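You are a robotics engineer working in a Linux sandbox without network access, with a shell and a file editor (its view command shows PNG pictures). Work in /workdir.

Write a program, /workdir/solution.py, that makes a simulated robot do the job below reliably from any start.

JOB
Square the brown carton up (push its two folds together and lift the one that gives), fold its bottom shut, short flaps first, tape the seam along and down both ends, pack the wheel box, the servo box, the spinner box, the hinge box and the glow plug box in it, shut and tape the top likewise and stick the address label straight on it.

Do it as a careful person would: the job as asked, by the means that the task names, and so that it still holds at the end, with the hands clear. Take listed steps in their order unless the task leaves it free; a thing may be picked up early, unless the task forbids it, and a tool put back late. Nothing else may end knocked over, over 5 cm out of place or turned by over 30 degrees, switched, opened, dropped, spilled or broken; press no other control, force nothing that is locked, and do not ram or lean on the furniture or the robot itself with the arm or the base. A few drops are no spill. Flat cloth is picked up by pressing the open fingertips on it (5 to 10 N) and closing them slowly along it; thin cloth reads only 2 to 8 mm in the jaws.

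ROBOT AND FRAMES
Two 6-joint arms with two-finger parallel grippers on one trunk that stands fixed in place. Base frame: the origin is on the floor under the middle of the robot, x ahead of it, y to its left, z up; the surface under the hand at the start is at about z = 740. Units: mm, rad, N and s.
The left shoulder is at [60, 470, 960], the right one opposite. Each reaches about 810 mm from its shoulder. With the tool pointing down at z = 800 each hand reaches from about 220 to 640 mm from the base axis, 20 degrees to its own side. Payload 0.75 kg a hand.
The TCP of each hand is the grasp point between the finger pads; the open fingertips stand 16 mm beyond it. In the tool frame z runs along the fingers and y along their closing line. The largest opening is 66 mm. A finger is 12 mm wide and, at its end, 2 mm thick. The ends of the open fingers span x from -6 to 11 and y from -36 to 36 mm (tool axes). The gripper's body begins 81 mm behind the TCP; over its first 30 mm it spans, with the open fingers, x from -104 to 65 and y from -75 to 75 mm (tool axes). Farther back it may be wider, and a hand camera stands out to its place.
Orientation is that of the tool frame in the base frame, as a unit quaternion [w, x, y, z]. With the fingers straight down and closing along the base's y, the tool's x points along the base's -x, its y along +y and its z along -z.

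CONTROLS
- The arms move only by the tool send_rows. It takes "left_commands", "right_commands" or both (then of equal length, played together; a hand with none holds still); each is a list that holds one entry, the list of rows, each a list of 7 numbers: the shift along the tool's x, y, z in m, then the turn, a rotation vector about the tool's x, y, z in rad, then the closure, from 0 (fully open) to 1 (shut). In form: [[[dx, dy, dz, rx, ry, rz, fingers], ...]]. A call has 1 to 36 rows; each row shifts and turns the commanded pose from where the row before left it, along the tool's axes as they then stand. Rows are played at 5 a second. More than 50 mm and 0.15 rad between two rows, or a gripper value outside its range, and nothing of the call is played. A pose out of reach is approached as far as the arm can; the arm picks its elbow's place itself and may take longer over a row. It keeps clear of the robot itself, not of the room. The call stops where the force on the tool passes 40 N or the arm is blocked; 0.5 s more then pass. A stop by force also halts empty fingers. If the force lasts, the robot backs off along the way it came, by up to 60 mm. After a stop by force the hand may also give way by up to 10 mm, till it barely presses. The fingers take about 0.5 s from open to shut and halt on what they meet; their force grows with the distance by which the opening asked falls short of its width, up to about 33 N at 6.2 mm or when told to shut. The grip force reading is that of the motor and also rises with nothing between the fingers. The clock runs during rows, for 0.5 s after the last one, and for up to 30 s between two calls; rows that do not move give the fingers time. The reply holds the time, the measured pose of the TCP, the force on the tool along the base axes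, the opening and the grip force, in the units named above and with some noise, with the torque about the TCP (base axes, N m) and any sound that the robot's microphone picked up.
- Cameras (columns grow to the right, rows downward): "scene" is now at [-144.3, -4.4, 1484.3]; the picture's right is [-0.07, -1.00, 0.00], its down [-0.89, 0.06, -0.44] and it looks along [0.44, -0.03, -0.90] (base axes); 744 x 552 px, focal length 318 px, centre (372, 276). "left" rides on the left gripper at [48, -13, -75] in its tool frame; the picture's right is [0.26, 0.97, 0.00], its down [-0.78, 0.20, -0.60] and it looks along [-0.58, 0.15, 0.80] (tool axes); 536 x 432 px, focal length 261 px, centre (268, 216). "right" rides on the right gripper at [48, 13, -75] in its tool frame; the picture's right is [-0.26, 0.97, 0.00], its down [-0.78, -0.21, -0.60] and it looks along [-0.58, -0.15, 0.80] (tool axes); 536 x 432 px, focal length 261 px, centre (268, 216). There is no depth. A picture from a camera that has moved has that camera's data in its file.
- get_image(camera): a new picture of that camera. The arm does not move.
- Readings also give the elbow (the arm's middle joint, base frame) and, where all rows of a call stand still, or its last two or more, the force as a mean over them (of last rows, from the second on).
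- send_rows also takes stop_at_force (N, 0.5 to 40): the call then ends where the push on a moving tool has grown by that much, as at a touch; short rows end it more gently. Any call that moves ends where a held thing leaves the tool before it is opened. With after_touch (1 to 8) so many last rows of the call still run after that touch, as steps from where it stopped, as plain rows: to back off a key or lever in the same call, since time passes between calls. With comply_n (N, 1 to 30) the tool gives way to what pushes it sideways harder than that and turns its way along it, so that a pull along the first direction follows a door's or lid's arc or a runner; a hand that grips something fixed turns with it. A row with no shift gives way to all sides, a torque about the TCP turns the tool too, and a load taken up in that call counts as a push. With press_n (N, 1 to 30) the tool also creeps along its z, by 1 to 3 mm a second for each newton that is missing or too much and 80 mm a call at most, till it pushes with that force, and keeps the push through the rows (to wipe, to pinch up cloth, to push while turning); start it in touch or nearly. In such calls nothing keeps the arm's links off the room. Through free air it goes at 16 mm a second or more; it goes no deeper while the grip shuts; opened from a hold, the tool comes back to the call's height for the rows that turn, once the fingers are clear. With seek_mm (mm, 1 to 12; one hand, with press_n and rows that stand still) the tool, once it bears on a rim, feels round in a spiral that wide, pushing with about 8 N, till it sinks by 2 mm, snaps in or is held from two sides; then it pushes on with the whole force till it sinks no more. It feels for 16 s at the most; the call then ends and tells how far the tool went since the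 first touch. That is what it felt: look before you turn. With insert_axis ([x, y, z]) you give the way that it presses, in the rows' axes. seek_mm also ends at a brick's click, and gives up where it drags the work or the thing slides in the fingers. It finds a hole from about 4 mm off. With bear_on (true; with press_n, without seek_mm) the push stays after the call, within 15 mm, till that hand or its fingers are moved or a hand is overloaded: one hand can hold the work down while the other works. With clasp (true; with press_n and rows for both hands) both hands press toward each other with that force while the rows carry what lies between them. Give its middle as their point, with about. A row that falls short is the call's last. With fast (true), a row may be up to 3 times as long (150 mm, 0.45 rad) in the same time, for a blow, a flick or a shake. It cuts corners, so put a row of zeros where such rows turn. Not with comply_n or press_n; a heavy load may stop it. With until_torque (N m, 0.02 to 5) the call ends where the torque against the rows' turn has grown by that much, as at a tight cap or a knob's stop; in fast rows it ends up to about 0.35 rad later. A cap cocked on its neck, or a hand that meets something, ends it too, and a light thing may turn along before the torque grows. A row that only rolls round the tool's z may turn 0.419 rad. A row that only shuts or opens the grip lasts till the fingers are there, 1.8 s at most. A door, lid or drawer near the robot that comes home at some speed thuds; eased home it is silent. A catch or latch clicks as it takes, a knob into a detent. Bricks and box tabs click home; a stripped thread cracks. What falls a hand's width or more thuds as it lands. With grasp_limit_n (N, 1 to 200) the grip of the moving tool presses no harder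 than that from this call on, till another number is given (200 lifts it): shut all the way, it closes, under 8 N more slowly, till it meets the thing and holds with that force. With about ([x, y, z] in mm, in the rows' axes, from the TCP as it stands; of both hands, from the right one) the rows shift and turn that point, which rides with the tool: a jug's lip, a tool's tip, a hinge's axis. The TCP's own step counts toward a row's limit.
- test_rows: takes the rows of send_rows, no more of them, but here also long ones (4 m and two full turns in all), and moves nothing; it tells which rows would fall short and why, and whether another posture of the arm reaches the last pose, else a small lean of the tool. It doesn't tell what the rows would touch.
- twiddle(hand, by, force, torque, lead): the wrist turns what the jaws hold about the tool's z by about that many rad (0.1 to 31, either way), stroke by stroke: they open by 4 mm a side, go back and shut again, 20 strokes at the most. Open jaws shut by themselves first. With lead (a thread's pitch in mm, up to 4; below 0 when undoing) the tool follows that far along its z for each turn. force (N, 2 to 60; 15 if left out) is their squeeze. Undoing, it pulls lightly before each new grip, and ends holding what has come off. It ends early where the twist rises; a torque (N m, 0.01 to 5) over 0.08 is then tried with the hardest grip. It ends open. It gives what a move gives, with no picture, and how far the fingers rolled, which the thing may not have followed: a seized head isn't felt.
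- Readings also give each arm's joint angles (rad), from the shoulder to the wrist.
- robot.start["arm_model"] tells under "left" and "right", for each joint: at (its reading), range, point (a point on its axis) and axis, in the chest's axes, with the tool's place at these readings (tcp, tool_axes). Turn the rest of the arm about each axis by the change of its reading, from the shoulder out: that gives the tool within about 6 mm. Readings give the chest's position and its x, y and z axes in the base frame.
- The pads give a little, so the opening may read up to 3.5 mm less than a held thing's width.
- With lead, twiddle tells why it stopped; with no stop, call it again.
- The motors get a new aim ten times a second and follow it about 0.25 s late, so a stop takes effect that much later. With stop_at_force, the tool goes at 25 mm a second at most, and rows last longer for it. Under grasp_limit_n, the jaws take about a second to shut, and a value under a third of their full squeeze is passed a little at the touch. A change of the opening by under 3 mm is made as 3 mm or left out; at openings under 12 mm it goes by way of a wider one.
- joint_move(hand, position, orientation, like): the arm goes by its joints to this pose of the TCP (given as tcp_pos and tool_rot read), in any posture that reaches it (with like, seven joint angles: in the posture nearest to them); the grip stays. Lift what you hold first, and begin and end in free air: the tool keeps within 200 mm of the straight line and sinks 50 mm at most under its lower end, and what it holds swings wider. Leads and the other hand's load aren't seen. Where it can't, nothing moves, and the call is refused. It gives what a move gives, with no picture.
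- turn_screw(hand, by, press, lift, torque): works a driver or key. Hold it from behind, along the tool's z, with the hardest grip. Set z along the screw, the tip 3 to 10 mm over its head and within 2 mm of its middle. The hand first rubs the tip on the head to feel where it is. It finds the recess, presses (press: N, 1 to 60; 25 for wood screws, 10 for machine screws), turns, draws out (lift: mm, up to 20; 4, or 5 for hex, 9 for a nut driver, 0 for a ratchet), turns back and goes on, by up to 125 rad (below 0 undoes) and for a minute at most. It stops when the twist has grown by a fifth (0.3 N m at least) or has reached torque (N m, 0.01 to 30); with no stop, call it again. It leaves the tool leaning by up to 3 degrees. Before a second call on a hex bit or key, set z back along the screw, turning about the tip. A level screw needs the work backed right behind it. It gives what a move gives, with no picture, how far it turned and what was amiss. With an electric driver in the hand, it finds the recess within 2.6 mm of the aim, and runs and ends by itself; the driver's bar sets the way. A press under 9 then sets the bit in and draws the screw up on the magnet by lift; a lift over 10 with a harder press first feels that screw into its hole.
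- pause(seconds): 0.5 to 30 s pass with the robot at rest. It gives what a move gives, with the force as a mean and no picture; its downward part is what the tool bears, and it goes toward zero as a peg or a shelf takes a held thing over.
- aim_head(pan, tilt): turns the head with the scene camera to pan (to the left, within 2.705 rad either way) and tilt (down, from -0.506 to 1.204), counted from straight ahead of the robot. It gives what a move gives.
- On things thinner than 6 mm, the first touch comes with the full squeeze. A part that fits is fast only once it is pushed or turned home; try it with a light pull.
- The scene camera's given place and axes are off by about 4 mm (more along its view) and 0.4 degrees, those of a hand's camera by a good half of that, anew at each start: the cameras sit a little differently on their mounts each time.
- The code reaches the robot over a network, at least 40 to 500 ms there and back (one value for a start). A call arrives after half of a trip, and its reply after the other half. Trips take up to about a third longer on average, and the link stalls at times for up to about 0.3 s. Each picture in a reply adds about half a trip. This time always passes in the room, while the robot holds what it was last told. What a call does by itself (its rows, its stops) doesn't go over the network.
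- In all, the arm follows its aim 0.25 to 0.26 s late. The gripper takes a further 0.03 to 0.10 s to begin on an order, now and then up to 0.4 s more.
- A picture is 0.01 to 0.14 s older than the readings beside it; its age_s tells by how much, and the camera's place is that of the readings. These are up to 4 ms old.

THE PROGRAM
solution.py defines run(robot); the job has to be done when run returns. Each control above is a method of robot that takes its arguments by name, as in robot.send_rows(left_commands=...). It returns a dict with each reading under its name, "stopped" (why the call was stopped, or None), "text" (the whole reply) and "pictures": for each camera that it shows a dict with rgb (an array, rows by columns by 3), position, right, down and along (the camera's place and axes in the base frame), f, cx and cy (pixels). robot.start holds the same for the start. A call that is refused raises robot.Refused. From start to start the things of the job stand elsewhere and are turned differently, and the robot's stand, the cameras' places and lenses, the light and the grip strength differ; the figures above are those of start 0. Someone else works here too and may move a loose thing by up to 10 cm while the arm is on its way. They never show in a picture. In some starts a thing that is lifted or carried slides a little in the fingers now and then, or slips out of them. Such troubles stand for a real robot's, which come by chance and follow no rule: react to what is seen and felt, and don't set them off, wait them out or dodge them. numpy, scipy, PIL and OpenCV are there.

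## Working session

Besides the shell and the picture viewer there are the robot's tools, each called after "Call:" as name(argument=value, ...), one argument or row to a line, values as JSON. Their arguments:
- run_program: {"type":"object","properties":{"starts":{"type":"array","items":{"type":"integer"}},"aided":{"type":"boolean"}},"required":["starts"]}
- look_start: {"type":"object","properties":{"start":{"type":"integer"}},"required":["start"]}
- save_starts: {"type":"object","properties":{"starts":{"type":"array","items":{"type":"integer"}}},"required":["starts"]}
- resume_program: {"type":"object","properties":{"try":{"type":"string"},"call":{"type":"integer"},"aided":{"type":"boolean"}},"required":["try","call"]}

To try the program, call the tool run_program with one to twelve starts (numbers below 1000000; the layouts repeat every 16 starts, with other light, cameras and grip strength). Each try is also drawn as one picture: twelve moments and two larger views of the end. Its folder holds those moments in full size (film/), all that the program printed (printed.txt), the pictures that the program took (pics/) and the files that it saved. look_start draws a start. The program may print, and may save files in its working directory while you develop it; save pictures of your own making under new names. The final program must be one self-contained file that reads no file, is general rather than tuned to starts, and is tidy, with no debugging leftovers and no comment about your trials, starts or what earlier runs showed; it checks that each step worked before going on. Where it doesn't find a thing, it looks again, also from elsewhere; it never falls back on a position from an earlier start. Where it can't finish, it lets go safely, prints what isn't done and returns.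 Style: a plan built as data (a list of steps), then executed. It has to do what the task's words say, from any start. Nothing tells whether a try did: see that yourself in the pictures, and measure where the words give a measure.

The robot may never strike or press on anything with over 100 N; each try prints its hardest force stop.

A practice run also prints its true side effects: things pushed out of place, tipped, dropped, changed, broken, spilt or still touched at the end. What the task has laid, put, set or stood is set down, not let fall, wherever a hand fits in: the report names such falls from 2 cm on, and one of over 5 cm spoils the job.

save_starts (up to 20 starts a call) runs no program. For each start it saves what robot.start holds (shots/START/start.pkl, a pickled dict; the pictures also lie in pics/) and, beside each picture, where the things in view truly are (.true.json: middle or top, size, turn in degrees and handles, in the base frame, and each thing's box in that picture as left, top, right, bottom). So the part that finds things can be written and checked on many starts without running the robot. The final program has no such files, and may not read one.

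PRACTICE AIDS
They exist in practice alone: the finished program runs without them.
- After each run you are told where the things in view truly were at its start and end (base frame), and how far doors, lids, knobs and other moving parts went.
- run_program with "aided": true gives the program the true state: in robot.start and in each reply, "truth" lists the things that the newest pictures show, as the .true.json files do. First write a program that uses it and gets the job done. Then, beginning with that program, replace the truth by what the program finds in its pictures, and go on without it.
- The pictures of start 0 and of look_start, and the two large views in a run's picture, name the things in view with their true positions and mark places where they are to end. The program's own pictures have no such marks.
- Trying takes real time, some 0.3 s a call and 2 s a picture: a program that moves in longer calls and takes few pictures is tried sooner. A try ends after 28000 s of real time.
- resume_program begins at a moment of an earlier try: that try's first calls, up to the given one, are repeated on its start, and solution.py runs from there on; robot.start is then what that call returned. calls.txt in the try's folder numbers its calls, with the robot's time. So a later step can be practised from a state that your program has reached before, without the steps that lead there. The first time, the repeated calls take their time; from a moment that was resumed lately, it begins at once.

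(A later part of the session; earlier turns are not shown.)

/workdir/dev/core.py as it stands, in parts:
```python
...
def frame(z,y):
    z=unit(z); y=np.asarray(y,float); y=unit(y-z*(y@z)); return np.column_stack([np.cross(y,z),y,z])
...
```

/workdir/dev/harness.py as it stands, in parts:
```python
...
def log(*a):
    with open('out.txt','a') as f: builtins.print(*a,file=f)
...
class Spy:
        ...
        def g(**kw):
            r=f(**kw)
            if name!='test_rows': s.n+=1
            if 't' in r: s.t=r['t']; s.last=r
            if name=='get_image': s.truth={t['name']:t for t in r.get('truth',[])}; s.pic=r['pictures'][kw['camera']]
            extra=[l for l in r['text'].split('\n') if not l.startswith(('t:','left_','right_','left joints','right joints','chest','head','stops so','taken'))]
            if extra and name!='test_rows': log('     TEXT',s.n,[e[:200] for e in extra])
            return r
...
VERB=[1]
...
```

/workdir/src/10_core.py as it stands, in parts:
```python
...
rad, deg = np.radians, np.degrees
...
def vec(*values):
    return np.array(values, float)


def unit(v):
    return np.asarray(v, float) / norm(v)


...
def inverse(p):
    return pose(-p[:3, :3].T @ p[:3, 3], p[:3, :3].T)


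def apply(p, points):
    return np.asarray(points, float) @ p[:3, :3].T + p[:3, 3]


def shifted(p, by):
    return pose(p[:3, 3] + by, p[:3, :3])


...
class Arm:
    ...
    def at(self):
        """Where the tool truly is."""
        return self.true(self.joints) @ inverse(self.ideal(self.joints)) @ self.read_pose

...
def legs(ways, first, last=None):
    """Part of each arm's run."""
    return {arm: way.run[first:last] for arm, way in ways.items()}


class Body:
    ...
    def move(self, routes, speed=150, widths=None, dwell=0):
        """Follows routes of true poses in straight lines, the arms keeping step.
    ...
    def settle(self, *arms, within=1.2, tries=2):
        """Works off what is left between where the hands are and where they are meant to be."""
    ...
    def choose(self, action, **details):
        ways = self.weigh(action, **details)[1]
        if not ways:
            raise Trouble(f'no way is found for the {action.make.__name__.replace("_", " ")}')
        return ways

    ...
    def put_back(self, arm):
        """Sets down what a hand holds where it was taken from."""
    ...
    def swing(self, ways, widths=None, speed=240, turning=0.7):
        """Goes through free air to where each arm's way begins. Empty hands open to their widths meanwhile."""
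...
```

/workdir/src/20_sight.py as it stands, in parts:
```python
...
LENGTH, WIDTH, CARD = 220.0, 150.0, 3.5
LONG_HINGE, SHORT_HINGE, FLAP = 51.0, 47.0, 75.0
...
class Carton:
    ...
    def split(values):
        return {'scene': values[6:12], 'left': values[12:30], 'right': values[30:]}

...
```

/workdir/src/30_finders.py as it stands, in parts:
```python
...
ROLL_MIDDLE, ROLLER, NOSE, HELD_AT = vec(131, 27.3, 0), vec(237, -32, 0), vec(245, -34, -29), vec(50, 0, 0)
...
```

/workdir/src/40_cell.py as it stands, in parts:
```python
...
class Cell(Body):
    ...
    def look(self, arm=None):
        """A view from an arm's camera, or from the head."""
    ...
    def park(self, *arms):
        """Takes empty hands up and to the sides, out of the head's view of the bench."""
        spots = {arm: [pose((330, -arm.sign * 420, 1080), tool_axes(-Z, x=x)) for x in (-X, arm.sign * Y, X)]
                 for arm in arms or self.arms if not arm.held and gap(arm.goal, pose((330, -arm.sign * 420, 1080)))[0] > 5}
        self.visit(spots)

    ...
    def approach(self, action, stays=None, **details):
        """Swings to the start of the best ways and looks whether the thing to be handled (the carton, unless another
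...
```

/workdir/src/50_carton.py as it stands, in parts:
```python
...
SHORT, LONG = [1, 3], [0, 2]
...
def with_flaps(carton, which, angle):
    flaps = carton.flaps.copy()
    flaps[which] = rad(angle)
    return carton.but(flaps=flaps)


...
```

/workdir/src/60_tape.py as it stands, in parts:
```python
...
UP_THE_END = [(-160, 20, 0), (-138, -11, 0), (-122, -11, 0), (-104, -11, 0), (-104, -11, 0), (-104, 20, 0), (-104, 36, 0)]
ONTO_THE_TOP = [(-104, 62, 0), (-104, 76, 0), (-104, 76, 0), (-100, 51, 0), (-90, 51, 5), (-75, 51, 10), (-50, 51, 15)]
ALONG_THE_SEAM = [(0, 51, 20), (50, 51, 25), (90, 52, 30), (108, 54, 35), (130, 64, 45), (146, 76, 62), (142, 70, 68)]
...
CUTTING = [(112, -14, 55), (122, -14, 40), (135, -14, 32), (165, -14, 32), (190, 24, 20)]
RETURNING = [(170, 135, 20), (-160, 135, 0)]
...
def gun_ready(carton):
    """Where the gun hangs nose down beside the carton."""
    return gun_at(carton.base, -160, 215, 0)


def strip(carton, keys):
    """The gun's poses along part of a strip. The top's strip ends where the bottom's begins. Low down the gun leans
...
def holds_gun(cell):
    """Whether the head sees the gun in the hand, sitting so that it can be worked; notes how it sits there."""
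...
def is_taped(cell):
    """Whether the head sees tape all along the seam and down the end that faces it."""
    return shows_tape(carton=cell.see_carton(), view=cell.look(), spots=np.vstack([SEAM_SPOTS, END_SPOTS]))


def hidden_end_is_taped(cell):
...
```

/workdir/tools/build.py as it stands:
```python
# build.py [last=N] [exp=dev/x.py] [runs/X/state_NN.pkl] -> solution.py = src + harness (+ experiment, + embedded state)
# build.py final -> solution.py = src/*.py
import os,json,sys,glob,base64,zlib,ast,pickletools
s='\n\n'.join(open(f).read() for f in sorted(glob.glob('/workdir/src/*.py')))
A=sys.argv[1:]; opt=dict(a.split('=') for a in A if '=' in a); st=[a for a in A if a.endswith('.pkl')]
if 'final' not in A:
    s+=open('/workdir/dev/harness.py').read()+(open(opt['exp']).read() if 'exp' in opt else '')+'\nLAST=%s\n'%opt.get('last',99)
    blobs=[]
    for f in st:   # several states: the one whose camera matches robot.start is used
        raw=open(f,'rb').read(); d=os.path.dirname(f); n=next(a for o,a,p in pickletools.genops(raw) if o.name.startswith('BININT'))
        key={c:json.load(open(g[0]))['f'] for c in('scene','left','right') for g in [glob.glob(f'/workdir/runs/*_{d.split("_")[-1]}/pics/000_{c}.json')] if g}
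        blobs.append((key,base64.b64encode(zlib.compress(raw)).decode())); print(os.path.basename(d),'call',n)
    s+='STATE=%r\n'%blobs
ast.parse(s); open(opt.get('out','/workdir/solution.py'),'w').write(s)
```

```bash
cd /workdir && ls runs/074_start47 | grep -v "^v\|state" ; sed -n 70,80p runs/074_start47/calls.txt | cut -c1-300; head -c 1500 runs/074_start47/printed.txt; tools/sounds 74
```

```text
calls.txt
film
film.png
out.txt
pics
printed.txt
solution.py
70 156.5 s send_rows
71 158.7 s send_rows
72 158.9 s get_image
73 159.4 s get_image
74 162.6 s send_rows
75 163.0 s get_image
76 168.8 s send_rows
77 169.0 s get_image
78 171.1 s send_rows
79 172.2 s send_rows
80 173.4 s send_rows
074_start32 8 rrrr.rr. w21.7| rrrr. w21.7| S. w21.9|  far 144 119 103
074_start32 8 rrr.r. w21.7| r.rrrr. w21.7| r. w21.9| S. w21.8|  far 182 185 175
     near 151 147 143
074_start32 22 rrrr.r. w21.7| rrrr. w21.7| S. w21.7|  far 130 110 99
074_start32 22 rrrr.r. w21.7| rrrr. w21.7| rSr. w21.8| S. w21.7|  far 174 169 161
     near 146 143 146
074_start33 8 rr.r. w21.8| rrrr. w21.8| S. w22.8|  far 126 101 99
074_start33 8 r.rr. w21.8| rrrrr. w21.8| r.S. w23.2|  far 202 196 191
     near 100 95 99
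074_start33 10 rr.r. w21.8| rrrr. w21.8| S. w23.3| 
     near 94 94 100
074_start33 10 rr.r. w21.8| rrrr. w21.8| S. w22.9| 
     near 97 103 98
074_start35 8 rSrr.r. w21.8| rrrr. w21.8| r. w22.0| S. w21.8|  far 197 190 190
     near 96 102 97
074_start35 10 rSrr.r. w21.8| rrrrr. w21.8| rr. w22.0| S. w22.0| 
     near 104 104 98
074_start35 10 rSrr.r. w21.8| rrrrr. w21.8| rr. w22.0| S. w21.8| 
     near 97 104 97
074_start36 8 rrr.r. w21.8| rrrrr. w21.8| r. w22.4| S. w22.0|  far 188 180 176
     near 157 160 162
074_start36 22 rrrr.r. w21.8| rrrr. w21.8| S. w22.4|  far 114 100 98
074_start36 22 rSrrrr.r. w21.8| rrrr. w21.8| rSrS. w22.4|  far 191 190 191
     near 170 177 178
074_start38 8 rr.r. w21.8| rrrr. w21.8| rr.S. w21.8|  far 197 187 191
     near 155 158 149
074_start39 8 rrr.r. w21.7| rrrrr. w21.7| rr.S. w22.4|  far 197 199 195
     near 164 160 151
074_start39 22 rrrr.r. w21.7| rrrr. w21.7| rSrS. w22.0|  far 186 191 190
     near 142 141 149
074_start40 8 rrrr.r. w21.7| rrrrr. w21.7| S. w21.7|  far 122 101 98
074_start40 8 rr.r. w21.7| r.rrrr. w21.7| rr. w21.9| S. w21.9|  far 199 193 192
     near 161 159 158
074_start40 22 rrrr.r. w21.7| rrrr. w21.7| S. w21.9|  far 124 102 99
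074_start40 22 rrrr.r. w21.7| rrrr. w21.7| rrSr. w21.9| S. w21.9|  far 200 197 194
     near 139 146 149
074_start42 8 rrrr.r. w21.8| rrrr. w21.8| rr. w21.8| S. w21.8|  far 191 176 175
     near 162 162 166
074_start42 22 rrrr.r. w21.8| rrrr. w21.8| S. w22.1|  far 114 101 100
074_start42 22 rSrrrr.r. w21.8| rrrr. w21.8| rSrS. w22.1|  far 199 197 198
     near 165 172 177
074_start43 8 rrr.rr. w21.7| rrrr. w21.7| r. w22.3| S. w21.7|  far 201 192 191
     near 140 138 147
074_start43 22 rrrr.r. w21.7| rrrr. w21.7| S. w22.1|  far 122 102 96
074_start43 22 rrrr. w21.7| rrrrr. w21.7| S. w21.9|  far 127 106 104
074_start43 22 rrrr. w21.7| rrrrr. w21.7| S. w22.3|  far 127 104 99
074_start44 8 rr.r. w21.8| rrrr. w21.8| rr. w22.0| S. w21.8|  far 209 197 197
     near 99 99 100
074_start44 10 rrr.r. w21.8| rrrr. w21.8| S. w22.0| 
     near 0 0 0
074_start44 10 rrr.r. w21.8| rS. w21.8| 
     near 0 0 0
074_start46 8 rrr.r. w21.6| rrrr. w21.6| rr.S. w22.0|  far 214 203 201
     near 142 144 147
074_start47 8 r.rr. w21.8| rrrr. w21.8| r.S. w22.7|  far 207 199 196
     near 101 100 102
074_start47 10 rr.r. w21.8| rrrrr. w21.8| r. w22.1| S. w22.1| 
     near 98 101 99
074_start47 10 rr.r. w21.8| rrrrr. w21.8| r.S. w23.2| 
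     near 101 102 104
```

```bash
cd /workdir && cat dev/x11.py; W=220 tools/brief 78 43 | head -90
```

```text
def true_roller(cell):
    cell.robot.get_image(camera='scene'); T=cell.robot.truth; g=T.get('blue tape gun'); F=inverse(cell.carton.frame)
    if not g or not g.get('handles'): return 'no truth'
    h,c=apply(F,g['handles'][0]),apply(F,g['centre']); d=unit(c-h); z=unit(Y-d*(d@Y)); y=np.cross(z,d); a=np.arctan2(18.5,95.5)
    gx,gy=np.cos(a)*d-np.sin(a)*y,np.sin(a)*d+np.cos(a)*y
    roller=c+(237-95.5)*gx+(-32-18.5)*gy
    w=T.get('brown carton inside') or {}; k=T.get('brown carton') or {}
    return f"true {roller.round()} lean {deg(np.arctan2(-gx[0],-gx[2])):.0f} cart {apply(F,k['centre']).round() if k else ''}"
def slow(cell,keys,speed=35,lift=0):
    right=cell.right
    for key in keys:
        cell.move({right: [shifted(gun, lift * Z) @ right.grasp for gun in strip(cell.carton, [key])]}, speed)
        g=inverse(cell.carton.frame)@right.at@inverse(right.grasp); read=apply(g,ROLLER)
        log('  key',key,'read',read.round(),'lean %.0f'%deg(np.arctan2(-g[0,0],-g[2,0])),'F',(cell.carton.frame[:3,:3].T@right.force).round(),'w',right.width,true_roller(cell))
def experiment(cell,number):
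    VERB[0]=0
    left, right = cell.arms
    def roll(keys, speed=35, lift=0):
        cell.move({right: [shifted(gun, lift * Z) @ right.grasp for gun in strip(cell.carton, keys)]}, speed)
    holding = cell.approach(hold_on_both_flaps)
    cell.move(legs(holding, 1), speed=50)
    cell.carton = with_flaps(cell.carton, LONG, 90)
    cell.move({right: gun_ready(cell.carton) @ right.grasp})
    roll(UP_THE_END[:1], 120)
    cell.settle(right)
    roll(UP_THE_END[1:] + ONTO_THE_TOP, [70] + [35] * 12)
    cell.move({left: shifted(left.goal, vec(0, 20, 60))})
    holding = cell.choose(hold_beside_the_seam)
    cell.swing(holding, {left: 0})
    cell.move(legs(holding, 1), speed=50)
    roll(ALONG_THE_SEAM[:3], 45); slow(cell,ALONG_THE_SEAM[3:], 45)
    sag = apply(right.goal @ inverse(right.grasp), ROLLER)[2] - apply(right.at @ inverse(right.grasp), ROLLER)[2]
    log('sag',sag,'grip',cell.robot.last['right_grasp_force'])
    slow(cell,[(134,47,68),(118,47,68),(102,47,68),(101,36,68),(100,24,68),(100,14,68),(100,4,68),(100,-14,68)]+CUTTING,35,sag)awk: cmd. line:1: fatal: cannot open file `/workdir/runs/078_start43/out.txt' for reading: No such file or directory
```

```bash
cd /workdir && ls runs | tail -12; for d in runs/078* runs/076* runs/075*; do echo $d; grep -v "^    m\|look" $d/out.txt | cut -c1-200 | tail -32; done
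```

```text
074_start40
074_start42
074_start43
074_start44
074_start46
074_start47
075_start35
076_start47
077_start47
078_start40
079_start47
080_start47
runs/078_start40
   way hold_on_both_flaps l {'tilt': 50, 'facing': 1} cost 2.5 slack 0.55 q5 0.37 q3 1.61 {}
     TEXT 118 ['heard: rip, rip, rip']
     TEXT 119 ['heard: rip']
   way hold_beside_the_seam l {'lean': 0.6} cost 1.4 slack 0.61 q5 0.90 q3 1.29 {}
     TEXT 125 ['heard: rip, rip, rip, rip']
     TEXT 126 ['heard: rip']
  key (108, 54, 35) read [96.  3. 62.] lean 37 F [-6.  4.  1.] w 21.9 true [90.  8. 63.] lean 39 cart [ 2. 79.  0.]
     TEXT 128 ['heard: rip']
  key (130, 64, 45) read [131.   9.  53.] lean 44 F [-8.  6. -6.] w 21.7 true [131.  13.  50.] lean 44 cart [ 2. 79.  0.]
  key (146, 76, 62) read [146.   9.  62.] lean 61 F [-6.  4. -4.] w 21.7 true [147.   9.  57.] lean 60 cart [ 2. 79.  0.]
  key (142, 70, 68) read [142.   8.  55.] lean 67 F [-10.   6.  -4.] w 21.7 true [142.  10.  51.] lean 66 cart [ 2. 79.  0.]
sag 14.501804149683608 grip 32.7
  key (134, 47, 68) read [133.   8.  44.] lean 67 F [13. -8. -6.] w 21.7 true [132.   8.  40.] lean 67 cart [ 2. 79.  0.]
     TEXT 136 ['heard: rip']
  key (118, 47, 68) read [125.   8.  44.] lean 66 F [16. -7. -5.] w 21.9 true [127.   9.  35.] lean 64 cart [ 2. 79.  0.]
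  key (102, 47, 68) read [113.  10.  43.] lean 65 F [16. -6. -5.] w 23.0 true [128.  16.  21.] lean 58 cart [ 2. 79.  0.]
  key (101, 36, 68) read [112.  10.  33.] lean 65 F [ 8. -0. -1.] w 23.2 true [127.  18.  10.] lean 57 cart [ 2. 79.  0.]
  key (100, 24, 68) read [111.  10.  23.] lean 65 F [ 8. -0. -0.] w 23.4 true [127.  19.  -2.] lean 57 cart [ 1. 79.  0.]
  key (100, 14, 68) read [110.  10.  14.] lean 65 F [ 8. -1. -2.] w 23.4 true [126.  19. -10.] lean 57 cart [ 1. 79.  0.]
  key (100, 4, 68) read [110.   9.   4.] lean 65 F [ 7.  1. -1.] w 23.4 true [128.  20. -22.] lean 57 cart [ 1. 79.  0.]
  key (100, -14, 68) read [110.   9. -14.] lean 65 F [ 7. -1. -2.] w 23.4 true [128.  20. -39.] lean 57 cart [ 1. 79.  0.]
  key (112, -14, 55) read [110.   9. -11.] lean 54 F [ 9. -7. -6.] w 23.4 true [131.  19. -31.] lean 46 cart [ 1. 79.  0.]
  key (122, -14, 40) read [122.   9. -11.] lean 39 F [ 8. -6. -4.] w 22.8 true [141.  14. -22.] lean 33 cart [ 1. 79.  0.]
  key (135, -14, 32) read [136.  10. -10.] lean 31 F [ 8. -7. -4.] w 22.0 true [146.   7. -18.] lean 28 cart [ 1. 79.  0.]
  key (165, -14, 32) read [166.   9. -10.] lean 31 F [-8.  6. -5.] w 21.9 true [174.   5. -17.] lean 28 cart [ 1. 79.  0.]
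  key (190, 24, 20) read [189.  11.  27.] lean 20 F [ 1. -0. -7.] w 21.9 true [201.   6.  24.] lean 16 cart [ 1. 79.  0.]
runs/076_start47
   way hold_on_both_flaps l {'tilt': 50, 'facing': 1} cost 2.2 slack 0.75 q5 0.45 q3 1.55 {}
  key (-160, 20, 0) read [-163.    9.    7.] lean -0 F [-1. -2. -2.] w 21.8 true [-160.   12.    7.] lean -0 cart [ 3. 77.  0.]
  key (-138, -11, 0) read [-134.   -3.  -12.] lean -0 F [-4. -9. -2.] w 21.8 true [-130.   -2.  -11.] lean -1 cart [ 3. 77.  0.]
  key (-130, -11, 0) read [-130.   -4.  -12.] lean -0 F [-5. -9. -3.] w 21.8 true [-126.   -1.  -11.] lean -0 cart [ 3. 77.  0.]
  key (-122, -11, 0) read [-129.   -2.  -12.] lean 1 F [-7. -9. -3.] w 21.8 true [-125.   -2.  -11.] lean 1 cart [ 3. 77.  0.]
  key (-113, -11, 0) read [-125.   -2.  -11.] lean 2 F [-7. -8. -3.] w 21.8 true [-126.   -3.  -11.] lean 3 cart [ 3. 77.  0.]
  key (-104, -11, 0) read [-119.   -3.  -11.] lean 2 F [-9. -9. -2.] w 22.1 true [-126.   -3.  -12.] lean 6 cart [ 4. 78.  0.]
  key (-104, -3, 0) read [-117.   -1.   -6.] lean 2 F [-4.  0. -9.] w 22.1 true [-123.   -0.   -6.] lean 5 cart [ 5. 79.  1.]
  key (-104, 5, 0) read [-116.   -2.    3.] lean 2 F [ -5.  -1. -10.] w 22.1 true [-124.   -2.    2.] lean 6 cart [ 6. 79.  1.]
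  key (-104, 13, 0) read [-116.   -2.   11.] lean 2 F [-4. -1. -9.] w 22.1 true [-124.   -2.   10.] lean 6 cart [ 6. 79.  1.]
  key (-104, 20, 0) read [-115.   -2.   18.] lean 2 F [-4. -1. -9.] w 22.1 true [-122.   -4.   18.] lean 5 cart [ 6. 79.  1.]
  key (-104, 28, 0) read [-115.   -2.   27.] lean 2 F [-3. -0. -9.] w 22.1 true [-123.   -4.   27.] lean 5 cart [ 7. 79.  1.]
  key (-104, 36, 0) read [-114.   -1.   36.] lean 2 F [-4. -1. -9.] w 22.1 true [-123.   -1.   35.] lean 6 cart [ 7. 79.  1.]
  key (-104, 44, 0) read [-114.   -1.   43.] lean 2 F [-3. -1. -9.] w 22.1 true [-120.   -2.   43.] lean 5 cart [ 7. 79.  1.]
  key (-104, 52, 0) read [-113.   -2.   51.] lean 2 F [-3. -0. -8.] w 22.1 true [-122.   -3.   52.] lean 5 cart [ 7. 79.  1.]
  key (-104, 62, 0) read [-111.   -4.   61.] lean 1 F [-3. -1. -7.] w 22.1 true [-119.   -2.   60.] lean 5 cart [ 3. 77.  0.]
  key (-104, 76, 0) read [-100.   -3.   76.] lean -0 F [ 2.  6. -8.] w 21.8 true [-99.  -3.  76.] lean 0 cart [ 3. 77.  0.]
     TEXT 124 ['heard: rip']
  key (-100, 51, 0) read [-96.  -8.  65.] lean -0 F [-3. -7.  6.] w 21.8 true [-93.  -7.  66.] lean -0 cart [ 3. 77.  0.]
runs/075_start35
   way hold_on_both_flaps l {'tilt': 50, 'facing': 1} cost 2.2 slack 0.73 q5 0.43 q3 1.54 {}
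  key (-160, 20, 0) read [-159.    6.   13.] lean -0 F [-1.  0.  0.] w 21.8 true [-152.   10.   14.] lean -1 cart [ 6. 78.  0.]
  key (-138, -11, 0) read [-138.   -0.  -14.] lean -0 F [-3. -7. -5.] w 21.8 true [-132.    4.  -12.] lean -0 cart [ 6. 78.  0.]
  key (-130, -11, 0) read [-131.    1.  -14.] lean -0 F [-6. -8. -4.] w 21.8 true [-125.    5.  -12.] lean -0 cart [ 6. 78.  0.]
  key (-122, -11, 0) read [-131.    1.  -14.] lean 1 F [-6. -7. -4.] w 21.8 true [-123.    4.  -12.] lean 1 cart [ 6. 78.  0.]
  key (-113, -11, 0) read [-128.    1.  -14.] lean 2 F [-8. -8. -4.] w 21.8 true [-124.    3.  -13.] lean 3 cart [ 6. 78.  0.]
  key (-104, -11, 0) read [-123.    0.  -13.] lean 3 F [-9. -8. -3.] w 21.8 true [-124.    3.  -12.] lean 5 cart [ 6. 77.  0.]
  key (-104, -3, 0) read [-121.    2.   -7.] lean 3 F [-5. -0. -9.] w 21.8 true [-122.    5.   -6.] lean 5 cart [ 8. 79.  1.]
  key (-104, 5, 0) read [-120.    2.    1.] lean 2 F [-4. -1. -8.] w 21.8 true [-122.    5.    2.] lean 5 cart [ 8. 79.  1.]
  key (-104, 13, 0) read [-120.    2.    9.] lean 2 F [-4. -1. -9.] w 21.8 true [-120.    6.   10.] lean 4 cart [ 9. 78.  1.]
  key (-104, 20, 0) read [-119.    3.   16.] lean 2 F [-4. -2. -9.] w 21.8 true [-119.    6.   16.] lean 4 cart [10. 79.  1.]
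  key (-104, 28, 0) read [-119.    2.   23.] lean 2 F [-4.  0. -9.] w 21.8 true [-119.    6.   24.] lean 4 cart [10. 79.  1.]
  key (-104, 36, 0) read [-118.    2.   31.] lean 2 F [-4. -1. -7.] w 21.8 true [-119.    6.   32.] lean 4 cart [10. 79.  1.]
     TEXT 134 ['heard: rip']
  key (-104, 44, 0) read [-117.    2.   39.] lean 2 F [-5. -0. -9.] w 21.8 true [-118.    5.   41.] lean 4 cart [11. 80.  1.]
  key (-104, 52, 0) read [-117.    2.   48.] lean 2 F [-4. -1. -8.] w 21.8 true [-118.    4.   48.] lean 4 cart [11. 80.  1.]
     TEXT 138 ['heard: rip']
  key (-104, 62, 0) read [-115.    1.   61.] lean 2 F [-2. -1. -6.] w 21.8 true [-113.    3.   64.] lean 3 cart [ 6. 77.  0.]
  key (-104, 76, 0) read [-102.   -0.   75.] lean -0 F [ 1.  1. -9.] w 21.8 true [-100.    4.   76.] lean 1 cart [ 6. 77.  0.]
  key (-100, 51, 0) read [-100.   -9.   63.] lean -0 F [-3. -5.  9.] w 21.8 true [-93.   2.  64.] lean -1 cart [ 6. 77.  0.]
```

```bash
cd /workdir && cat > dev/x14.py <<'EOF'
exec(open('/workdir/dev/xl.py').read()) if 0 else None
def true_roller(cell):
    cell.robot.get_image(camera='scene'); T=cell.robot.truth; g=T.get('blue tape gun'); F=inverse(cell.carton.frame)
    if not g or not g.get('handles'): return 'no truth'
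    h,c=apply(F,g['handles'][0]),apply(F,g['centre']); d=unit(c-h); z=unit(Y-d*(d@Y)); y=np.cross(z,d); a=np.arctan2(18.5,95.5)
    gx,gy=np.cos(a)*d-np.sin(a)*y,np.sin(a)*d+np.cos(a)*y
    roller=c+(237-95.5)*gx+(-32-18.5)*gy
    w=T.get('brown carton inside') or {}; k=T.get('brown carton') or {}
    return f"true {roller.round()} lean {deg(np.arctan2(-gx[0],-gx[2])):.0f} cart {apply(F,k['centre']).round() if k else ''}"
END_SPOTS = np.array([(LENGTH / 2 + CARD, 0, LONG_HINGE - depth) for depth in (5, 12, 19, 26, 33, 40, 47, 54)])
def experiment(cell,number):
    VERB[0]=0; left,right=cell.arms
    def roll(keys, speed=35, off=np.zeros(3), truth=False):
        cell.move({right: [shifted(gun, off) @ right.grasp for gun in strip(cell.carton, keys)]}, speed)
        L=cell.robot.last; g=right.at@inverse(right.grasp); gg=inverse(cell.carton.frame)@g
        log(f"  {keys[-1]} read {apply(gg,ROLLER).round()} lean {deg(np.arctan2(-gg[0,0],-gg[2,0])):.1f} T {(100*g[:3,:3].T@L['right_ft_torque']).round()} w {right.width} g {L['right_grasp_force']}", L.get('heard'), true_roller(cell) if truth else '')
        return 'rip' in L['text'].split('heard:')[-1] and 'heard:' in L['text']
    holding = cell.approach(hold_on_both_flaps)
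    cell.move(legs(holding, 1), speed=50)
    cell.carton = with_flaps(cell.carton, LONG, 90)
    cell.move({right: gun_ready(cell.carton) @ right.grasp})
    roll(UP_THE_END[:1], 120); cell.settle(right)
    roll([(-140,5,0),(-134,12,0)],70,truth=True)
    for s in range(-112,-79,4):
        if roll([(s,12,0)]): break
    roll([(s-0,12,0)],truth=True)
    roll([(s+10,52,0)],truth=True)
    roll([(-102,66,0)]+ONTO_THE_TOP[1:],truth=True)
    cell.move({left: shifted(left.goal, vec(0, 20, 60))})
    holding = cell.choose(hold_beside_the_seam)
    cell.swing(holding, {left: 0})
    cell.move(legs(holding, 1), speed=50)
    roll(ALONG_THE_SEAM, 45,truth=True)
    sag = apply(right.goal @ inverse(right.grasp), ROLLER) - apply(right.at @ inverse(right.grasp), ROLLER)
    d=cell.carton.frame[:3,0]; sag-=d*(sag@d); log('sag',sag)
    roll([(138,49,68)],35,sag,True)
    for s in range(130,99,-3):
        if roll([(s,49,68)],35,sag): break
    roll([(s,49,68)],35,sag,True)
    roll([(s-10,4,68)],35,sag,True)
    roll([(s-10,-14,68)]+CUTTING,[35]*4+[60]*2,sag)
    cell.move(legs(holding, 0, 1)); cell.park(left)
    roll(RETURNING, 150); cell.move({right: gun_ready(cell.carton) @ right.grasp})
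    is_taped(cell); holds_gun(cell); cell.put_back(right); cell.park(right); hidden_end_is_taped(cell)
EOF
python3 tools/build.py exp=dev/x14.py runs/074_start47/state_08.pkl runs/074_start35/state_08.pkl runs/074_start40/state_08.pkl runs/074_start33/state_08.pkl runs/074_start43/state_22.pkl
```

```text
074_start47 call 85
074_start35 call 103
074_start40 call 108
074_start33 call 91
074_start43 call 257
```

Call:
resume_program(
  try="074_start47",
  call=85,
  aided=true,
)

```text
start 47: the program ran to its end; ended at 304 s after 61 calls; force stops 0; side effects: none; picture: runs/081_start47/film.png
truly, at the start (base frame, mm): brown carton middle [470.0, 90.0, 742.0], turned -90.0 degrees; wheel box middle [593.0, 424.0, 753.0], turned 84.0 degrees; brown carton inside top [425.0, 90.0, 818.0], turned -90.0 degrees; servo box middle [423.0, 299.0, 755.0], turned -132.0 degrees; spinner box middle [333.0, 334.0, 760.0], turned -58.0 degrees; hinge box middle [342.0, 470.0, 750.0], turned 83.0 degrees; glow plug box middle [435.0, 464.0, 751.0], turned 82.0 degrees; address label middle [605.0, -275.0, 815.0], turned -90.0 degrees; brown carton back bottom flap middle [381.0, -60.0, 751.0], turned to 0.0 degrees (shut 90.0, open 0.0); brown carton back wall middle [470.0, -60.0, 751.0], turned to 178.0 degrees (shut 90.0, open 0.0); brown carton front bottom flap middle [381.0, 90.0, 742.0], turned to 0.0 degrees (shut 90.0, open 0.0); brown carton left bottom flap middle [385.0, 125.0, 748.0], turned to 0.0 degrees (shut 90.0, open 0.0); brown carton back top flap middle [559.0, -60.0, 751.0], turned to 0.0 degrees (shut 90.0, open 0.0); brown carton left wall middle [470.0, 125.0, 748.0], turned to 2.0 degrees (shut 90.0, open 0.0); brown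 carton front top flap middle [559.0, 90.0, 742.0], turned to 0.0 degrees (shut 90.0, open 0.0); brown carton left top flap middle [555.0, 125.0, 748.0], turned to 0.0 degrees (shut 90.0, open 0.0)
truly, at the end (base frame, mm): brown carton middle [313.0, -149.0, 866.0], turned -42.0 degrees; wheel box middle [593.0, 424.0, 753.0], turned 84.0 degrees; brown carton inside top [364.0, -92.0, 911.0], turned -42.0 degrees; servo box middle [423.0, 299.0, 755.0], turned -132.0 degrees; spinner box middle [333.0, 334.0, 760.0], turned -58.0 degrees; hinge box middle [342.0, 470.0, 750.0], turned 83.0 degrees; glow plug box middle [435.0, 464.0, 751.0], turned 82.0 degrees; address label middle [605.0, -275.0, 815.0], turned -90.0 degrees; brown carton right wall middle [450.0, -168.0, 866.0], turned to 87.7 degrees (shut 90.0, open 0.0); brown carton right bottom flap middle [423.0, -142.0, 910.0], turned to 94.1 degrees (shut 90.0, open 0.0); brown carton right top flap middle [450.0, -168.0, 782.0], turned to -0.0 degrees (shut 90.0, open 0.0); brown carton front bottom flap middle [339.0, -121.0, 917.0], turned to 90.4 degrees (shut 90.0, open 0.0); brown carton back bottom flap middle [394.0, -67.0, 917.0], turned to 90.4 degrees (shut 90.0, open 0.0); brown carton back wall middle [420.0, -38.0, 866.0], turned to 92.3 degrees (shut 90.0, open 0.0); label feeder middle [631.0, -275.0, 777.0], turned -90.0 degrees; brown carton front top flap middle [314.0, -149.0, 778.0], turned to 1.4 degrees (shut 90.0, open 0.0)
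truly, parts that move: brown carton back bottom flap turns from 90 (shut) to 0 (open) degrees: 0 at the start, 0 to 90.4 on the way, 90.4 at the end; brown carton back wall turns from 90 (shut) to 0 (open) degrees: 178 at the start, 92.3 to 178 on the way, 92.3 at the end; brown carton front bottom flap turns from 90 (shut) to 0 (open) degrees: 0 at the start, 0 to 90.5 on the way, 90.4 at the end; brown carton left bottom flap turns from 90 (shut) to 0 (open) degrees: 0 at the start, 0 to 93.3 on the way, 93.3 at the end; brown carton back top flap turns from 90 (shut) to 0 (open) degrees: 0 at the start, 0 to 1.4 on the way, 1.4 at the end; brown carton left wall turns from 90 (shut) to 0 (open) degrees: 2 at the start, 2 to 87.8 on the way, 87.7 at the end; brown carton front top flap turns from 90 (shut) to 0 (open) degrees: 0 at the start, 0 to 2 on the way, 1.4 at the end; brown carton left top flap turns from 90 (shut) to 0 (open) degrees: 0 at the start, 0 to 0 on the way, 0 at the end
```

Call:
resume_program(
  try="074_start43",
  call=257,
  aided=true,
)

```text
start 43: the program ran to its end; ended at 697 s after 57 calls; force stops 0; side effects: none; picture: runs/082_start43/film.png
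truly, at the start (base frame, mm): brown carton middle [420.0, -10.0, 742.0], turned -90.0 degrees; wheel box middle [415.0, 152.0, 753.0], turned 17.0 degrees; brown carton inside top [375.0, -10.0, 818.0], turned -90.0 degrees; servo box middle [301.0, 141.0, 755.0], turned 99.0 degrees; spinner box middle [399.0, 339.0, 760.0], turned -35.0 degrees; hinge box middle [558.0, 328.0, 750.0], turned 60.0 degrees; glow plug box middle [283.0, 345.0, 751.0], turned -114.0 degrees; address label middle [555.0, -375.0, 815.0], turned -90.0 degrees; brown carton back bottom flap middle [331.0, -160.0, 751.0], turned to 0.0 degrees (shut 90.0, open 0.0); brown carton back wall middle [420.0, -160.0, 751.0], turned to 178.0 degrees (shut 90.0, open 0.0); brown carton front bottom flap middle [331.0, -10.0, 742.0], turned to 0.0 degrees (shut 90.0, open 0.0); brown carton left bottom flap middle [335.0, 25.0, 748.0], turned to 0.0 degrees (shut 90.0, open 0.0); brown carton left wall middle [420.0, 25.0, 748.0], turned to 2.0 degrees (shut 90.0, open 0.0); brown carton back top flap middle [509.0, -160.0, 751.0], turned to 0.0 degrees (shut 90.0, open 0.0); brown carton left top flap middle [505.0, 25.0, 748.0], turned to 0.0 degrees (shut 90.0, open 0.0); brown carton front top flap middle [509.0, -10.0, 742.0], turned to 0.0 degrees (shut 90.0, open 0.0)
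truly, at the end (base frame, mm): brown carton middle [426.0, -27.0, 792.0], turned -44.0 degrees; wheel box middle [313.0, -50.0, 760.0], turned 44.0 degrees; servo box middle [344.0, -104.0, 759.0], turned 48.0 degrees; spinner box middle [391.0, -53.0, 764.0], turned 44.0 degrees; hinge box middle [392.0, -151.0, 757.0], turned 45.0 degrees; glow plug box middle [442.0, -102.0, 758.0], turned 44.0 degrees; address label middle [555.0, -375.0, 815.0], turned -90.0 degrees; brown carton right wall middle [455.0, -162.0, 792.0], turned to 87.8 degrees (shut 90.0, open 0.0); brown carton right top flap middle [427.0, -136.0, 838.0], turned to 91.3 degrees (shut 90.0, open 0.0); brown carton back top flap middle [350.0, -114.0, 843.0], turned to 90.1 degrees (shut 90.0, open 0.0); brown carton front top flap middle [399.0, -54.0, 843.0], turned to 90.3 degrees (shut 90.0, open 0.0); brown carton back wall middle [323.0, -141.0, 792.0], turned to 92.2 degrees (shut 90.0, open 0.0); label feeder middle [581.0, -375.0, 777.0], turned -90.0 degrees; carton leaflet middle [627.0, -65.0, 885.0], turned -90.0 degrees; brown carton front bottom flap middle [399.0, -54.0, 742.0], turned to 90.0 degrees (shut 90.0, open 0.0); brown carton left top flap middle [323.0, -32.0, 838.0], turned to 91.0 degrees (shut 90.0, open 0.0)
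truly, parts that move: brown carton back bottom flap turns from 90 (shut) to 0 (open) degrees: 0 at the start, -4.4 to 90.4 on the way, 90 at the end; brown carton back wall turns from 90 (shut) to 0 (open) degrees: 178 at the start, 45 to 178 on the way, 92.2 at the end; brown carton front bottom flap turns from 90 (shut) to 0 (open) degrees: 0 at the start, 0 to 90.4 on the way, 90 at the end; brown carton left bottom flap turns from 90 (shut) to 0 (open) degrees: 0 at the start, 0 to 155.4 on the way, 89.7 at the end; brown carton left wall turns from 90 (shut) to 0 (open) degrees: 2 at the start, 2 to 135 on the way, 87.8 at the end; brown carton back top flap turns from 90 (shut) to 0 (open) degrees: 0 at the start, -44.8 to 90.4 on the way, 90.1 at the end; brown carton left top flap turns from 90 (shut) to 0 (open) degrees: 0 at the start, -0.2 to 149.3 on the way, 91 at the end; brown carton front top flap turns from 90 (shut) to 0 (open) degrees: 0 at the start, -41.1 to 90.4 on the way, 90.3 at the end
```

```bash
cd /workdir && for d in runs/081* runs/082*; do echo $d; grep -v "^    m\|look\|way" $d/out.txt | cut -c1-200; done
```

```text
runs/081_start47
  (-160, 20, 0) read [-163.    9.    7.] lean -0.3 T [ -2. -13. -12.] w 21.8 g 24.6 None 
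  (-134, 12, 0) read [-132.   -4.   12.] lean -0.2 T [ 7.  9. -6.] w 21.8 g 23.9 None true [-129.   -1.   13.] lean -0 cart [ 3. 77.  0.]
  (-112, 12, 0) read [-124.   -2.   11.] lean 2.1 T [ -5. -18.  47.] w 22.0 g 23.7 None 
  (-108, 12, 0) read [-121.   -1.   11.] lean 2.0 T [ -3. -26.  57.] w 22.0 g 24.1 None 
     TEXT 97 ['heard: rip']
  (-104, 12, 0) read [-119.   -1.   11.] lean 2.1 T [ -2. -17.  58.] w 22.0 g 24.1 rip 
  (-104, 12, 0) read [-118.   -1.   12.] lean 2.1 T [ -2. -13.  59.] w 22.0 g 23.8 None true [-126.   -1.   10.] lean 5 cart [ 5. 79.  1.]
     TEXT 100 ['heard: rip']
  (-94, 52, 0) read [-108.    0.   49.] lean 2.3 T [10. 12. 71.] w 22.3 g 23.6 rip true [-118.   -1.   48.] lean 6 cart [ 9. 81.  1.]
     TEXT 102 ['heard: rip, rip, rip']
  (-50, 51, 15) read [-49.  -8.  66.] lean 15.2 T [-11.   4.  21.] w 21.8 g 24.2 rip, rip, rip true [-45.  -6.  64.] lean 15 cart [ 3. 77.  0.]
     TEXT 109 ['heard: rip, rip, rip, rip']
  (142, 70, 68) read [151.  -0.  58.] lean 66.1 T [ -8.   9. -42.] w 21.8 g 24.1 None true [152.   3.  56.] lean 66 cart [ 3. 77.  0.]
sag [-0.2 -0.3 12.5]
  (138, 49, 68) read [147.  -0.  45.] lean 66.4 T [  6. -12. -24.] w 21.8 g 24.2 None true [149.   3.  43.] lean 66 cart [ 3. 77.  0.]
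  (130, 49, 68) read [139.  -0.  46.] lean 66.4 T [ 12. -12. -25.] w 21.8 g 23.9 None 
  (127, 49, 68) read [136.  -0.  46.] lean 66.4 T [  9. -14. -29.] w 21.8 g 23.8 None 
  (124, 49, 68) read [134.   1.  46.] lean 66.3 T [  9. -13. -23.] w 21.8 g 23.7 None 
  (121, 49, 68) read [130.   2.  46.] lean 66.3 T [  9.  -9. -23.] w 21.8 g 24.1 None 
  (118, 49, 68) read [127.   0.  46.] lean 66.3 T [  9.  -9. -22.] w 21.8 g 24.1 None 
  (115, 49, 68) read [125.   0.  46.] lean 66.3 T [  9. -11. -25.] w 21.8 g 24.1 None 
  (112, 49, 68) read [124.   0.  46.] lean 65.9 T [  5.  -8. -40.] w 21.8 g 23.9 None 
  (109, 49, 68) read [123.   0.  46.] lean 65.6 T [ 14. -12. -49.] w 21.8 g 23.9 None 
  (106, 49, 68) read [122.   1.  46.] lean 65.5 T [  8. -11. -52.] w 22.0 g 24.2 None 
  (103, 49, 68) read [121.   1.  46.] lean 65.2 T [ 10. -15. -59.] w 22.0 g 23.6 None 
     TEXT 124 ['heard: rip']
  (100, 49, 68) read [119.   1.  45.] lean 65.1 T [  1. -18. -78.] w 22.1 g 24.0 rip 
  (100, 49, 68) read [119.   2.  44.] lean 65.1 T [ -2. -18. -80.] w 22.3 g 24.0 None true [127.   7.  32.] lean 61 cart [ 3. 78.  0.]
     TEXT 127 ['heard: rip']
  (90, 4, 68) read [110.   0.   4.] lean 64.7 T [ 13.  -8. -79.] w 23.4 g 24.5 rip true [126.  14. -19.] lean 57 cart [ 3. 78.  0.]
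     TEXT 129 ['heard: snap']
  (190, 24, 20) read [201.   4.  31.] lean 18.8 T [ 6. -5. -7.] w 23.0 g 24.0 snap 
  (-160, 135, 0) read [-159.   -3.  136.] lean 0.2 T [ 7. 10.  4.] w 22.1 g 23.8 None 
   carton bottom up [367. -93.] az 139 corner 86 [ 75.  86.  90. 102.] sup 0.91
   tape [221 218 215 211 211 211 210 209 210 213 215 202 206 200 198 198 198 191 170]
   gun (array([ 1.3, -3.7, -5.8]), array([-0. ,  2.5,  0. ]))
   tape [191 177 179 172 168 172 172 165]
runs/082_start43
  (-160, 20, 0) read [-158.    8.   11.] lean -0.7 T [-14.  -8. -18.] w 21.7 g 31.5 None 
  (-134, 12, 0) read [-134.    1.    6.] lean -0.3 T [-14.  -7. -24.] w 21.7 g 31.0 None true [-127.    4.    8.] lean -1 cart [  5. -78.   0.]
  (-112, 12, 0) read [-126.    2.    6.] lean 1.9 T [-19.  -9.  42.] w 21.7 g 31.1 None 
  (-108, 12, 0) read [-125.    2.    6.] lean 2.3 T [-21. -12.  51.] w 21.7 g 31.5 None 
     TEXT 269 ['heard: rip']
  (-104, 12, 0) read [-122.    2.    7.] lean 2.6 T [-18. -14.  58.] w 21.8 g 31.4 rip 
  (-104, 12, 0) read [-122.    2.    6.] lean 2.7 T [-18.  -5.  60.] w 21.8 g 30.9 None true [-122.    3.    7.] lean 5 cart [  5. -78.   0.]
     TEXT 272 ['heard: rip']
  (-94, 52, 0) read [-112.    4.   44.] lean 2.7 T [16. 17. 99.] w 22.6 g 31.6 rip true [-121.    3.   43.] lean 7 cart [  5. -78.   0.]
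     TEXT 274 ['heard: rip, rip, rip, rip']
  (-50, 51, 15) read [-52.  -6.  64.] lean 15.6 T [-13.   5.  31.] w 21.7 g 31.3 rip, rip, rip, rip true [-46.   1.  64.] lean 16 cart [  5. -78.   0.]
     TEXT 279 ['heard: rip, rip, rip, rip']
  (142, 70, 68) read [143.   8.  51.] lean 66.9 T [ -7.  14. -49.] w 21.7 g 30.6 None true [150.  14.  48.] lean 67 cart [  5. -78.   0.]
sag [ 5.4  5.7 18.9]
  (138, 49, 68) read [139.   0.  50.] lean 67.1 T [  1. -17. -34.] w 21.7 g 30.9 None true [147.   7.  45.] lean 66 cart [  4. -78.   0.]
  (130, 49, 68) read [131.  -0.  45.] lean 67.4 T [  1. -23. -35.] w 21.7 g 31.5 None 
  (127, 49, 68) read [128.   1.  45.] lean 67.4 T [  0. -22. -28.] w 21.7 g 31.2 None 
  (124, 49, 68) read [125.   0.  45.] lean 67.3 T [  1. -18. -30.] w 21.7 g 30.8 None 
  (121, 49, 68) read [122.   1.  45.] lean 67.1 T [  1. -20. -44.] w 21.7 g 30.9 None 
  (118, 49, 68) read [122.   0.  44.] lean 66.8 T [ -1. -19. -50.] w 21.7 g 31.7 None 
  (115, 49, 68) read [122.   1.  44.] lean 66.3 T [ -3. -10. -65.] w 21.7 g 31.1 None 
  (112, 49, 68) read [120.   1.  45.] lean 66.2 T [  2. -19. -73.] w 21.7 g 30.4 None 
  (109, 49, 68) read [120.   2.  44.] lean 66.0 T [  0. -22. -78.] w 21.8 g 30.7 None 
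  (106, 49, 68) read [118.   2.  44.] lean 65.9 T [ -2. -22. -82.] w 21.8 g 31.1 None 
  (103, 49, 68) read [117.   3.  45.] lean 65.7 T [  3. -19. -86.] w 21.9 g 31.7 None 
  (100, 49, 68) read [115.   2.  44.] lean 65.5 T [  2. -21. -94.] w 22.2 g 30.8 None 
  (100, 49, 68) read [114.   2.  45.] lean 65.5 T [  3. -12. -94.] w 22.2 g 30.6 None true [129.   9.  31.] lean 61 cart [  4. -78.   0.]
  (90, 4, 68) read [104.   4.   4.] lean 58.3 T [ 18.  -2. -90.] w 23.3 g 30.7 None true [131.  22. -16.] lean 50 cart [  4. -78.   0.]
     TEXT 299 ['heard: snap']
  (190, 24, 20) read [195.   6.  27.] lean 19.1 T [ 5. -1. -3.] w 22.1 g 31.0 snap 
  (-160, 135, 0) read [-156.   -1.  132.] lean -0.5 T [7. 9. 3.] w 21.9 g 30.8 None 
   carton upright [378. -86.] az 137 corner 91 [83. 92. 85. 92.] sup 0.97
   tape [220 219 216 220 215 215 217 219 215 217 217 141 119 103 100 101 101 100 105]
   gun (array([ 0.4, -2.5, -2. ]), array([0. , 1.5, 0. ]))
   tape [149 151 150 155 154 164 168 172]
```

```bash
cd /workdir && python3 - <<'EOF'
s=open('dev/x14.py').read()
a=s.index("    roll([(138,49,68)],35,sag,True)"); b=s.index("    roll([(s-10,-14,68)]+CUTTING")
s=s[:a]+'''    Yc=cell.carton.frame[:3,1]
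    for y,h in ((-7,49),(-14,49),(-7,35),(0,35),(-7,20)):
        log('DAB',y,h); off=sag+y*Yc
        roll([(138,h,68)],35,off)
        for s in (116,111,107,104,101):
            if roll([(s,h,68)],35,off) or right.width>right.girth+0.35: break
        roll([(s,h,68)],35,off,True); cell.look(); cell.look(right); right.girth=right.width
        roll([(138,h,68)],35,off); right.girth=right.width
'''+s[b:]
s=s.replace("is_taped(cell); holds_gun(cell); cell.put_back(right); cell.park(right); hidden_end_is_taped(cell)","is_taped(cell); holds_gun(cell)").replace("roll([(s-10,-14,68)]+CUTTING,[35]*4+[60]*2,sag)","roll(CUTTING[2:],60,sag)")
open('dev/x15.py','w').write(s)
EOF
python3 tools/build.py exp=dev/x15.py runs/074_start47/state_08.pkl runs/074_start35/state_08.pkl runs/074_start40/state_08.pkl runs/074_start33/state_08.pkl runs/074_start43/state_22.pkl
```

```text
074_start47 call 85
074_start35 call 103
074_start40 call 108
074_start33 call 91
074_start43 call 257
```

Call:
resume_program(
  try="074_start43",
  call=257,
  aided=true,
)

```text
start 43: the program ran to its end; ended at 689 s after 75 calls; force stops 1, the hardest at 40 N; side effects: sc carton front top is still touched; sc gun is still touched; picture: runs/083_start43/film.png
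truly, at the start (base frame, mm): brown carton middle [420.0, -10.0, 742.0], turned -90.0 degrees; wheel box middle [415.0, 152.0, 753.0], turned 17.0 degrees; brown carton inside top [375.0, -10.0, 818.0], turned -90.0 degrees; servo box middle [301.0, 141.0, 755.0], turned 99.0 degrees; spinner box middle [399.0, 339.0, 760.0], turned -35.0 degrees; hinge box middle [558.0, 328.0, 750.0], turned 60.0 degrees; glow plug box middle [283.0, 345.0, 751.0], turned -114.0 degrees; address label middle [555.0, -375.0, 815.0], turned -90.0 degrees; brown carton back bottom flap middle [331.0, -160.0, 751.0], turned to 0.0 degrees (shut 90.0, open 0.0); brown carton back wall middle [420.0, -160.0, 751.0], turned to 178.0 degrees (shut 90.0, open 0.0); brown carton front bottom flap middle [331.0, -10.0, 742.0], turned to 0.0 degrees (shut 90.0, open 0.0); brown carton left bottom flap middle [335.0, 25.0, 748.0], turned to 0.0 degrees (shut 90.0, open 0.0); brown carton left wall middle [420.0, 25.0, 748.0], turned to 2.0 degrees (shut 90.0, open 0.0); brown carton back top flap middle [509.0, -160.0, 751.0], turned to 0.0 degrees (shut 90.0, open 0.0); brown carton left top flap middle [505.0, 25.0, 748.0], turned to 0.0 degrees (shut 90.0, open 0.0); brown carton front top flap middle [509.0, -10.0, 742.0], turned to 0.0 degrees (shut 90.0, open 0.0)
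truly, at the end (base frame, mm): brown carton middle [432.0, -22.0, 792.0], turned -38.0 degrees; servo box middle [357.0, -108.0, 758.0], turned 53.0 degrees; hinge box middle [409.0, -150.0, 757.0], turned 50.0 degrees; address label middle [555.0, -375.0, 815.0], turned -90.0 degrees; brown carton front top flap middle [408.0, -52.0, 843.0], turned to 90.3 degrees (shut 90.0, open 0.0); brown carton left top flap middle [329.0, -38.0, 838.0], turned to 90.9 degrees (shut 90.0, open 0.0); blue tape gun middle [208.0, 50.0, 869.0], turned -62.0 degrees; brown carton back top flap middle [365.0, -116.0, 843.0], turned to 90.0 degrees (shut 90.0, open 0.0); brown carton left wall middle [299.0, -15.0, 792.0], turned to 87.8 degrees (shut 90.0, open 0.0); brown carton right top flap middle [443.0, -131.0, 838.0], turned to 91.3 degrees (shut 90.0, open 0.0); brown carton back wall middle [341.0, -146.0, 792.0], turned to 92.2 degrees (shut 90.0, open 0.0); brown carton back bottom flap middle [365.0, -116.0, 742.0], turned to 90.0 degrees (shut 90.0, open 0.0); brown carton right bottom flap middle [443.0, -131.0, 745.0], turned to 89.7 degrees (shut 90.0, open 0.0); carton leaflet middle [627.0, -65.0, 885.0], turned -90.0 degrees; label feeder middle [581.0, -375.0, 777.0], turned -90.0 degrees
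truly, parts that move: brown carton back bottom flap turns from 90 (shut) to 0 (open) degrees: 0 at the start, 0 to 90.1 on the way, 90 at the end; brown carton back wall turns from 90 (shut) to 0 (open) degrees: 178 at the start, 92.2 to 178 on the way, 92.2 at the end; brown carton front bottom flap turns from 90 (shut) to 0 (open) degrees: 0 at the start, 0 to 0 on the way, 0 at the end; brown carton left bottom flap turns from 90 (shut) to 0 (open) degrees: 0 at the start, 0 to 0 on the way, 0 at the end; brown carton left wall turns from 90 (shut) to 0 (open) degrees: 2 at the start, 2 to 87.8 on the way, 87.8 at the end; brown carton back top flap turns from 90 (shut) to 0 (open) degrees: 0 at the start, 0 to 90.4 on the way, 90 at the end; brown carton left top flap turns from 90 (shut) to 0 (open) degrees: 0 at the start, 0 to 91 on the way, 90.9 at the end; brown carton front top flap turns from 90 (shut) to 0 (open) degrees: 0 at the start, 0 to 90.4 on the way, 90.3 at the end
```

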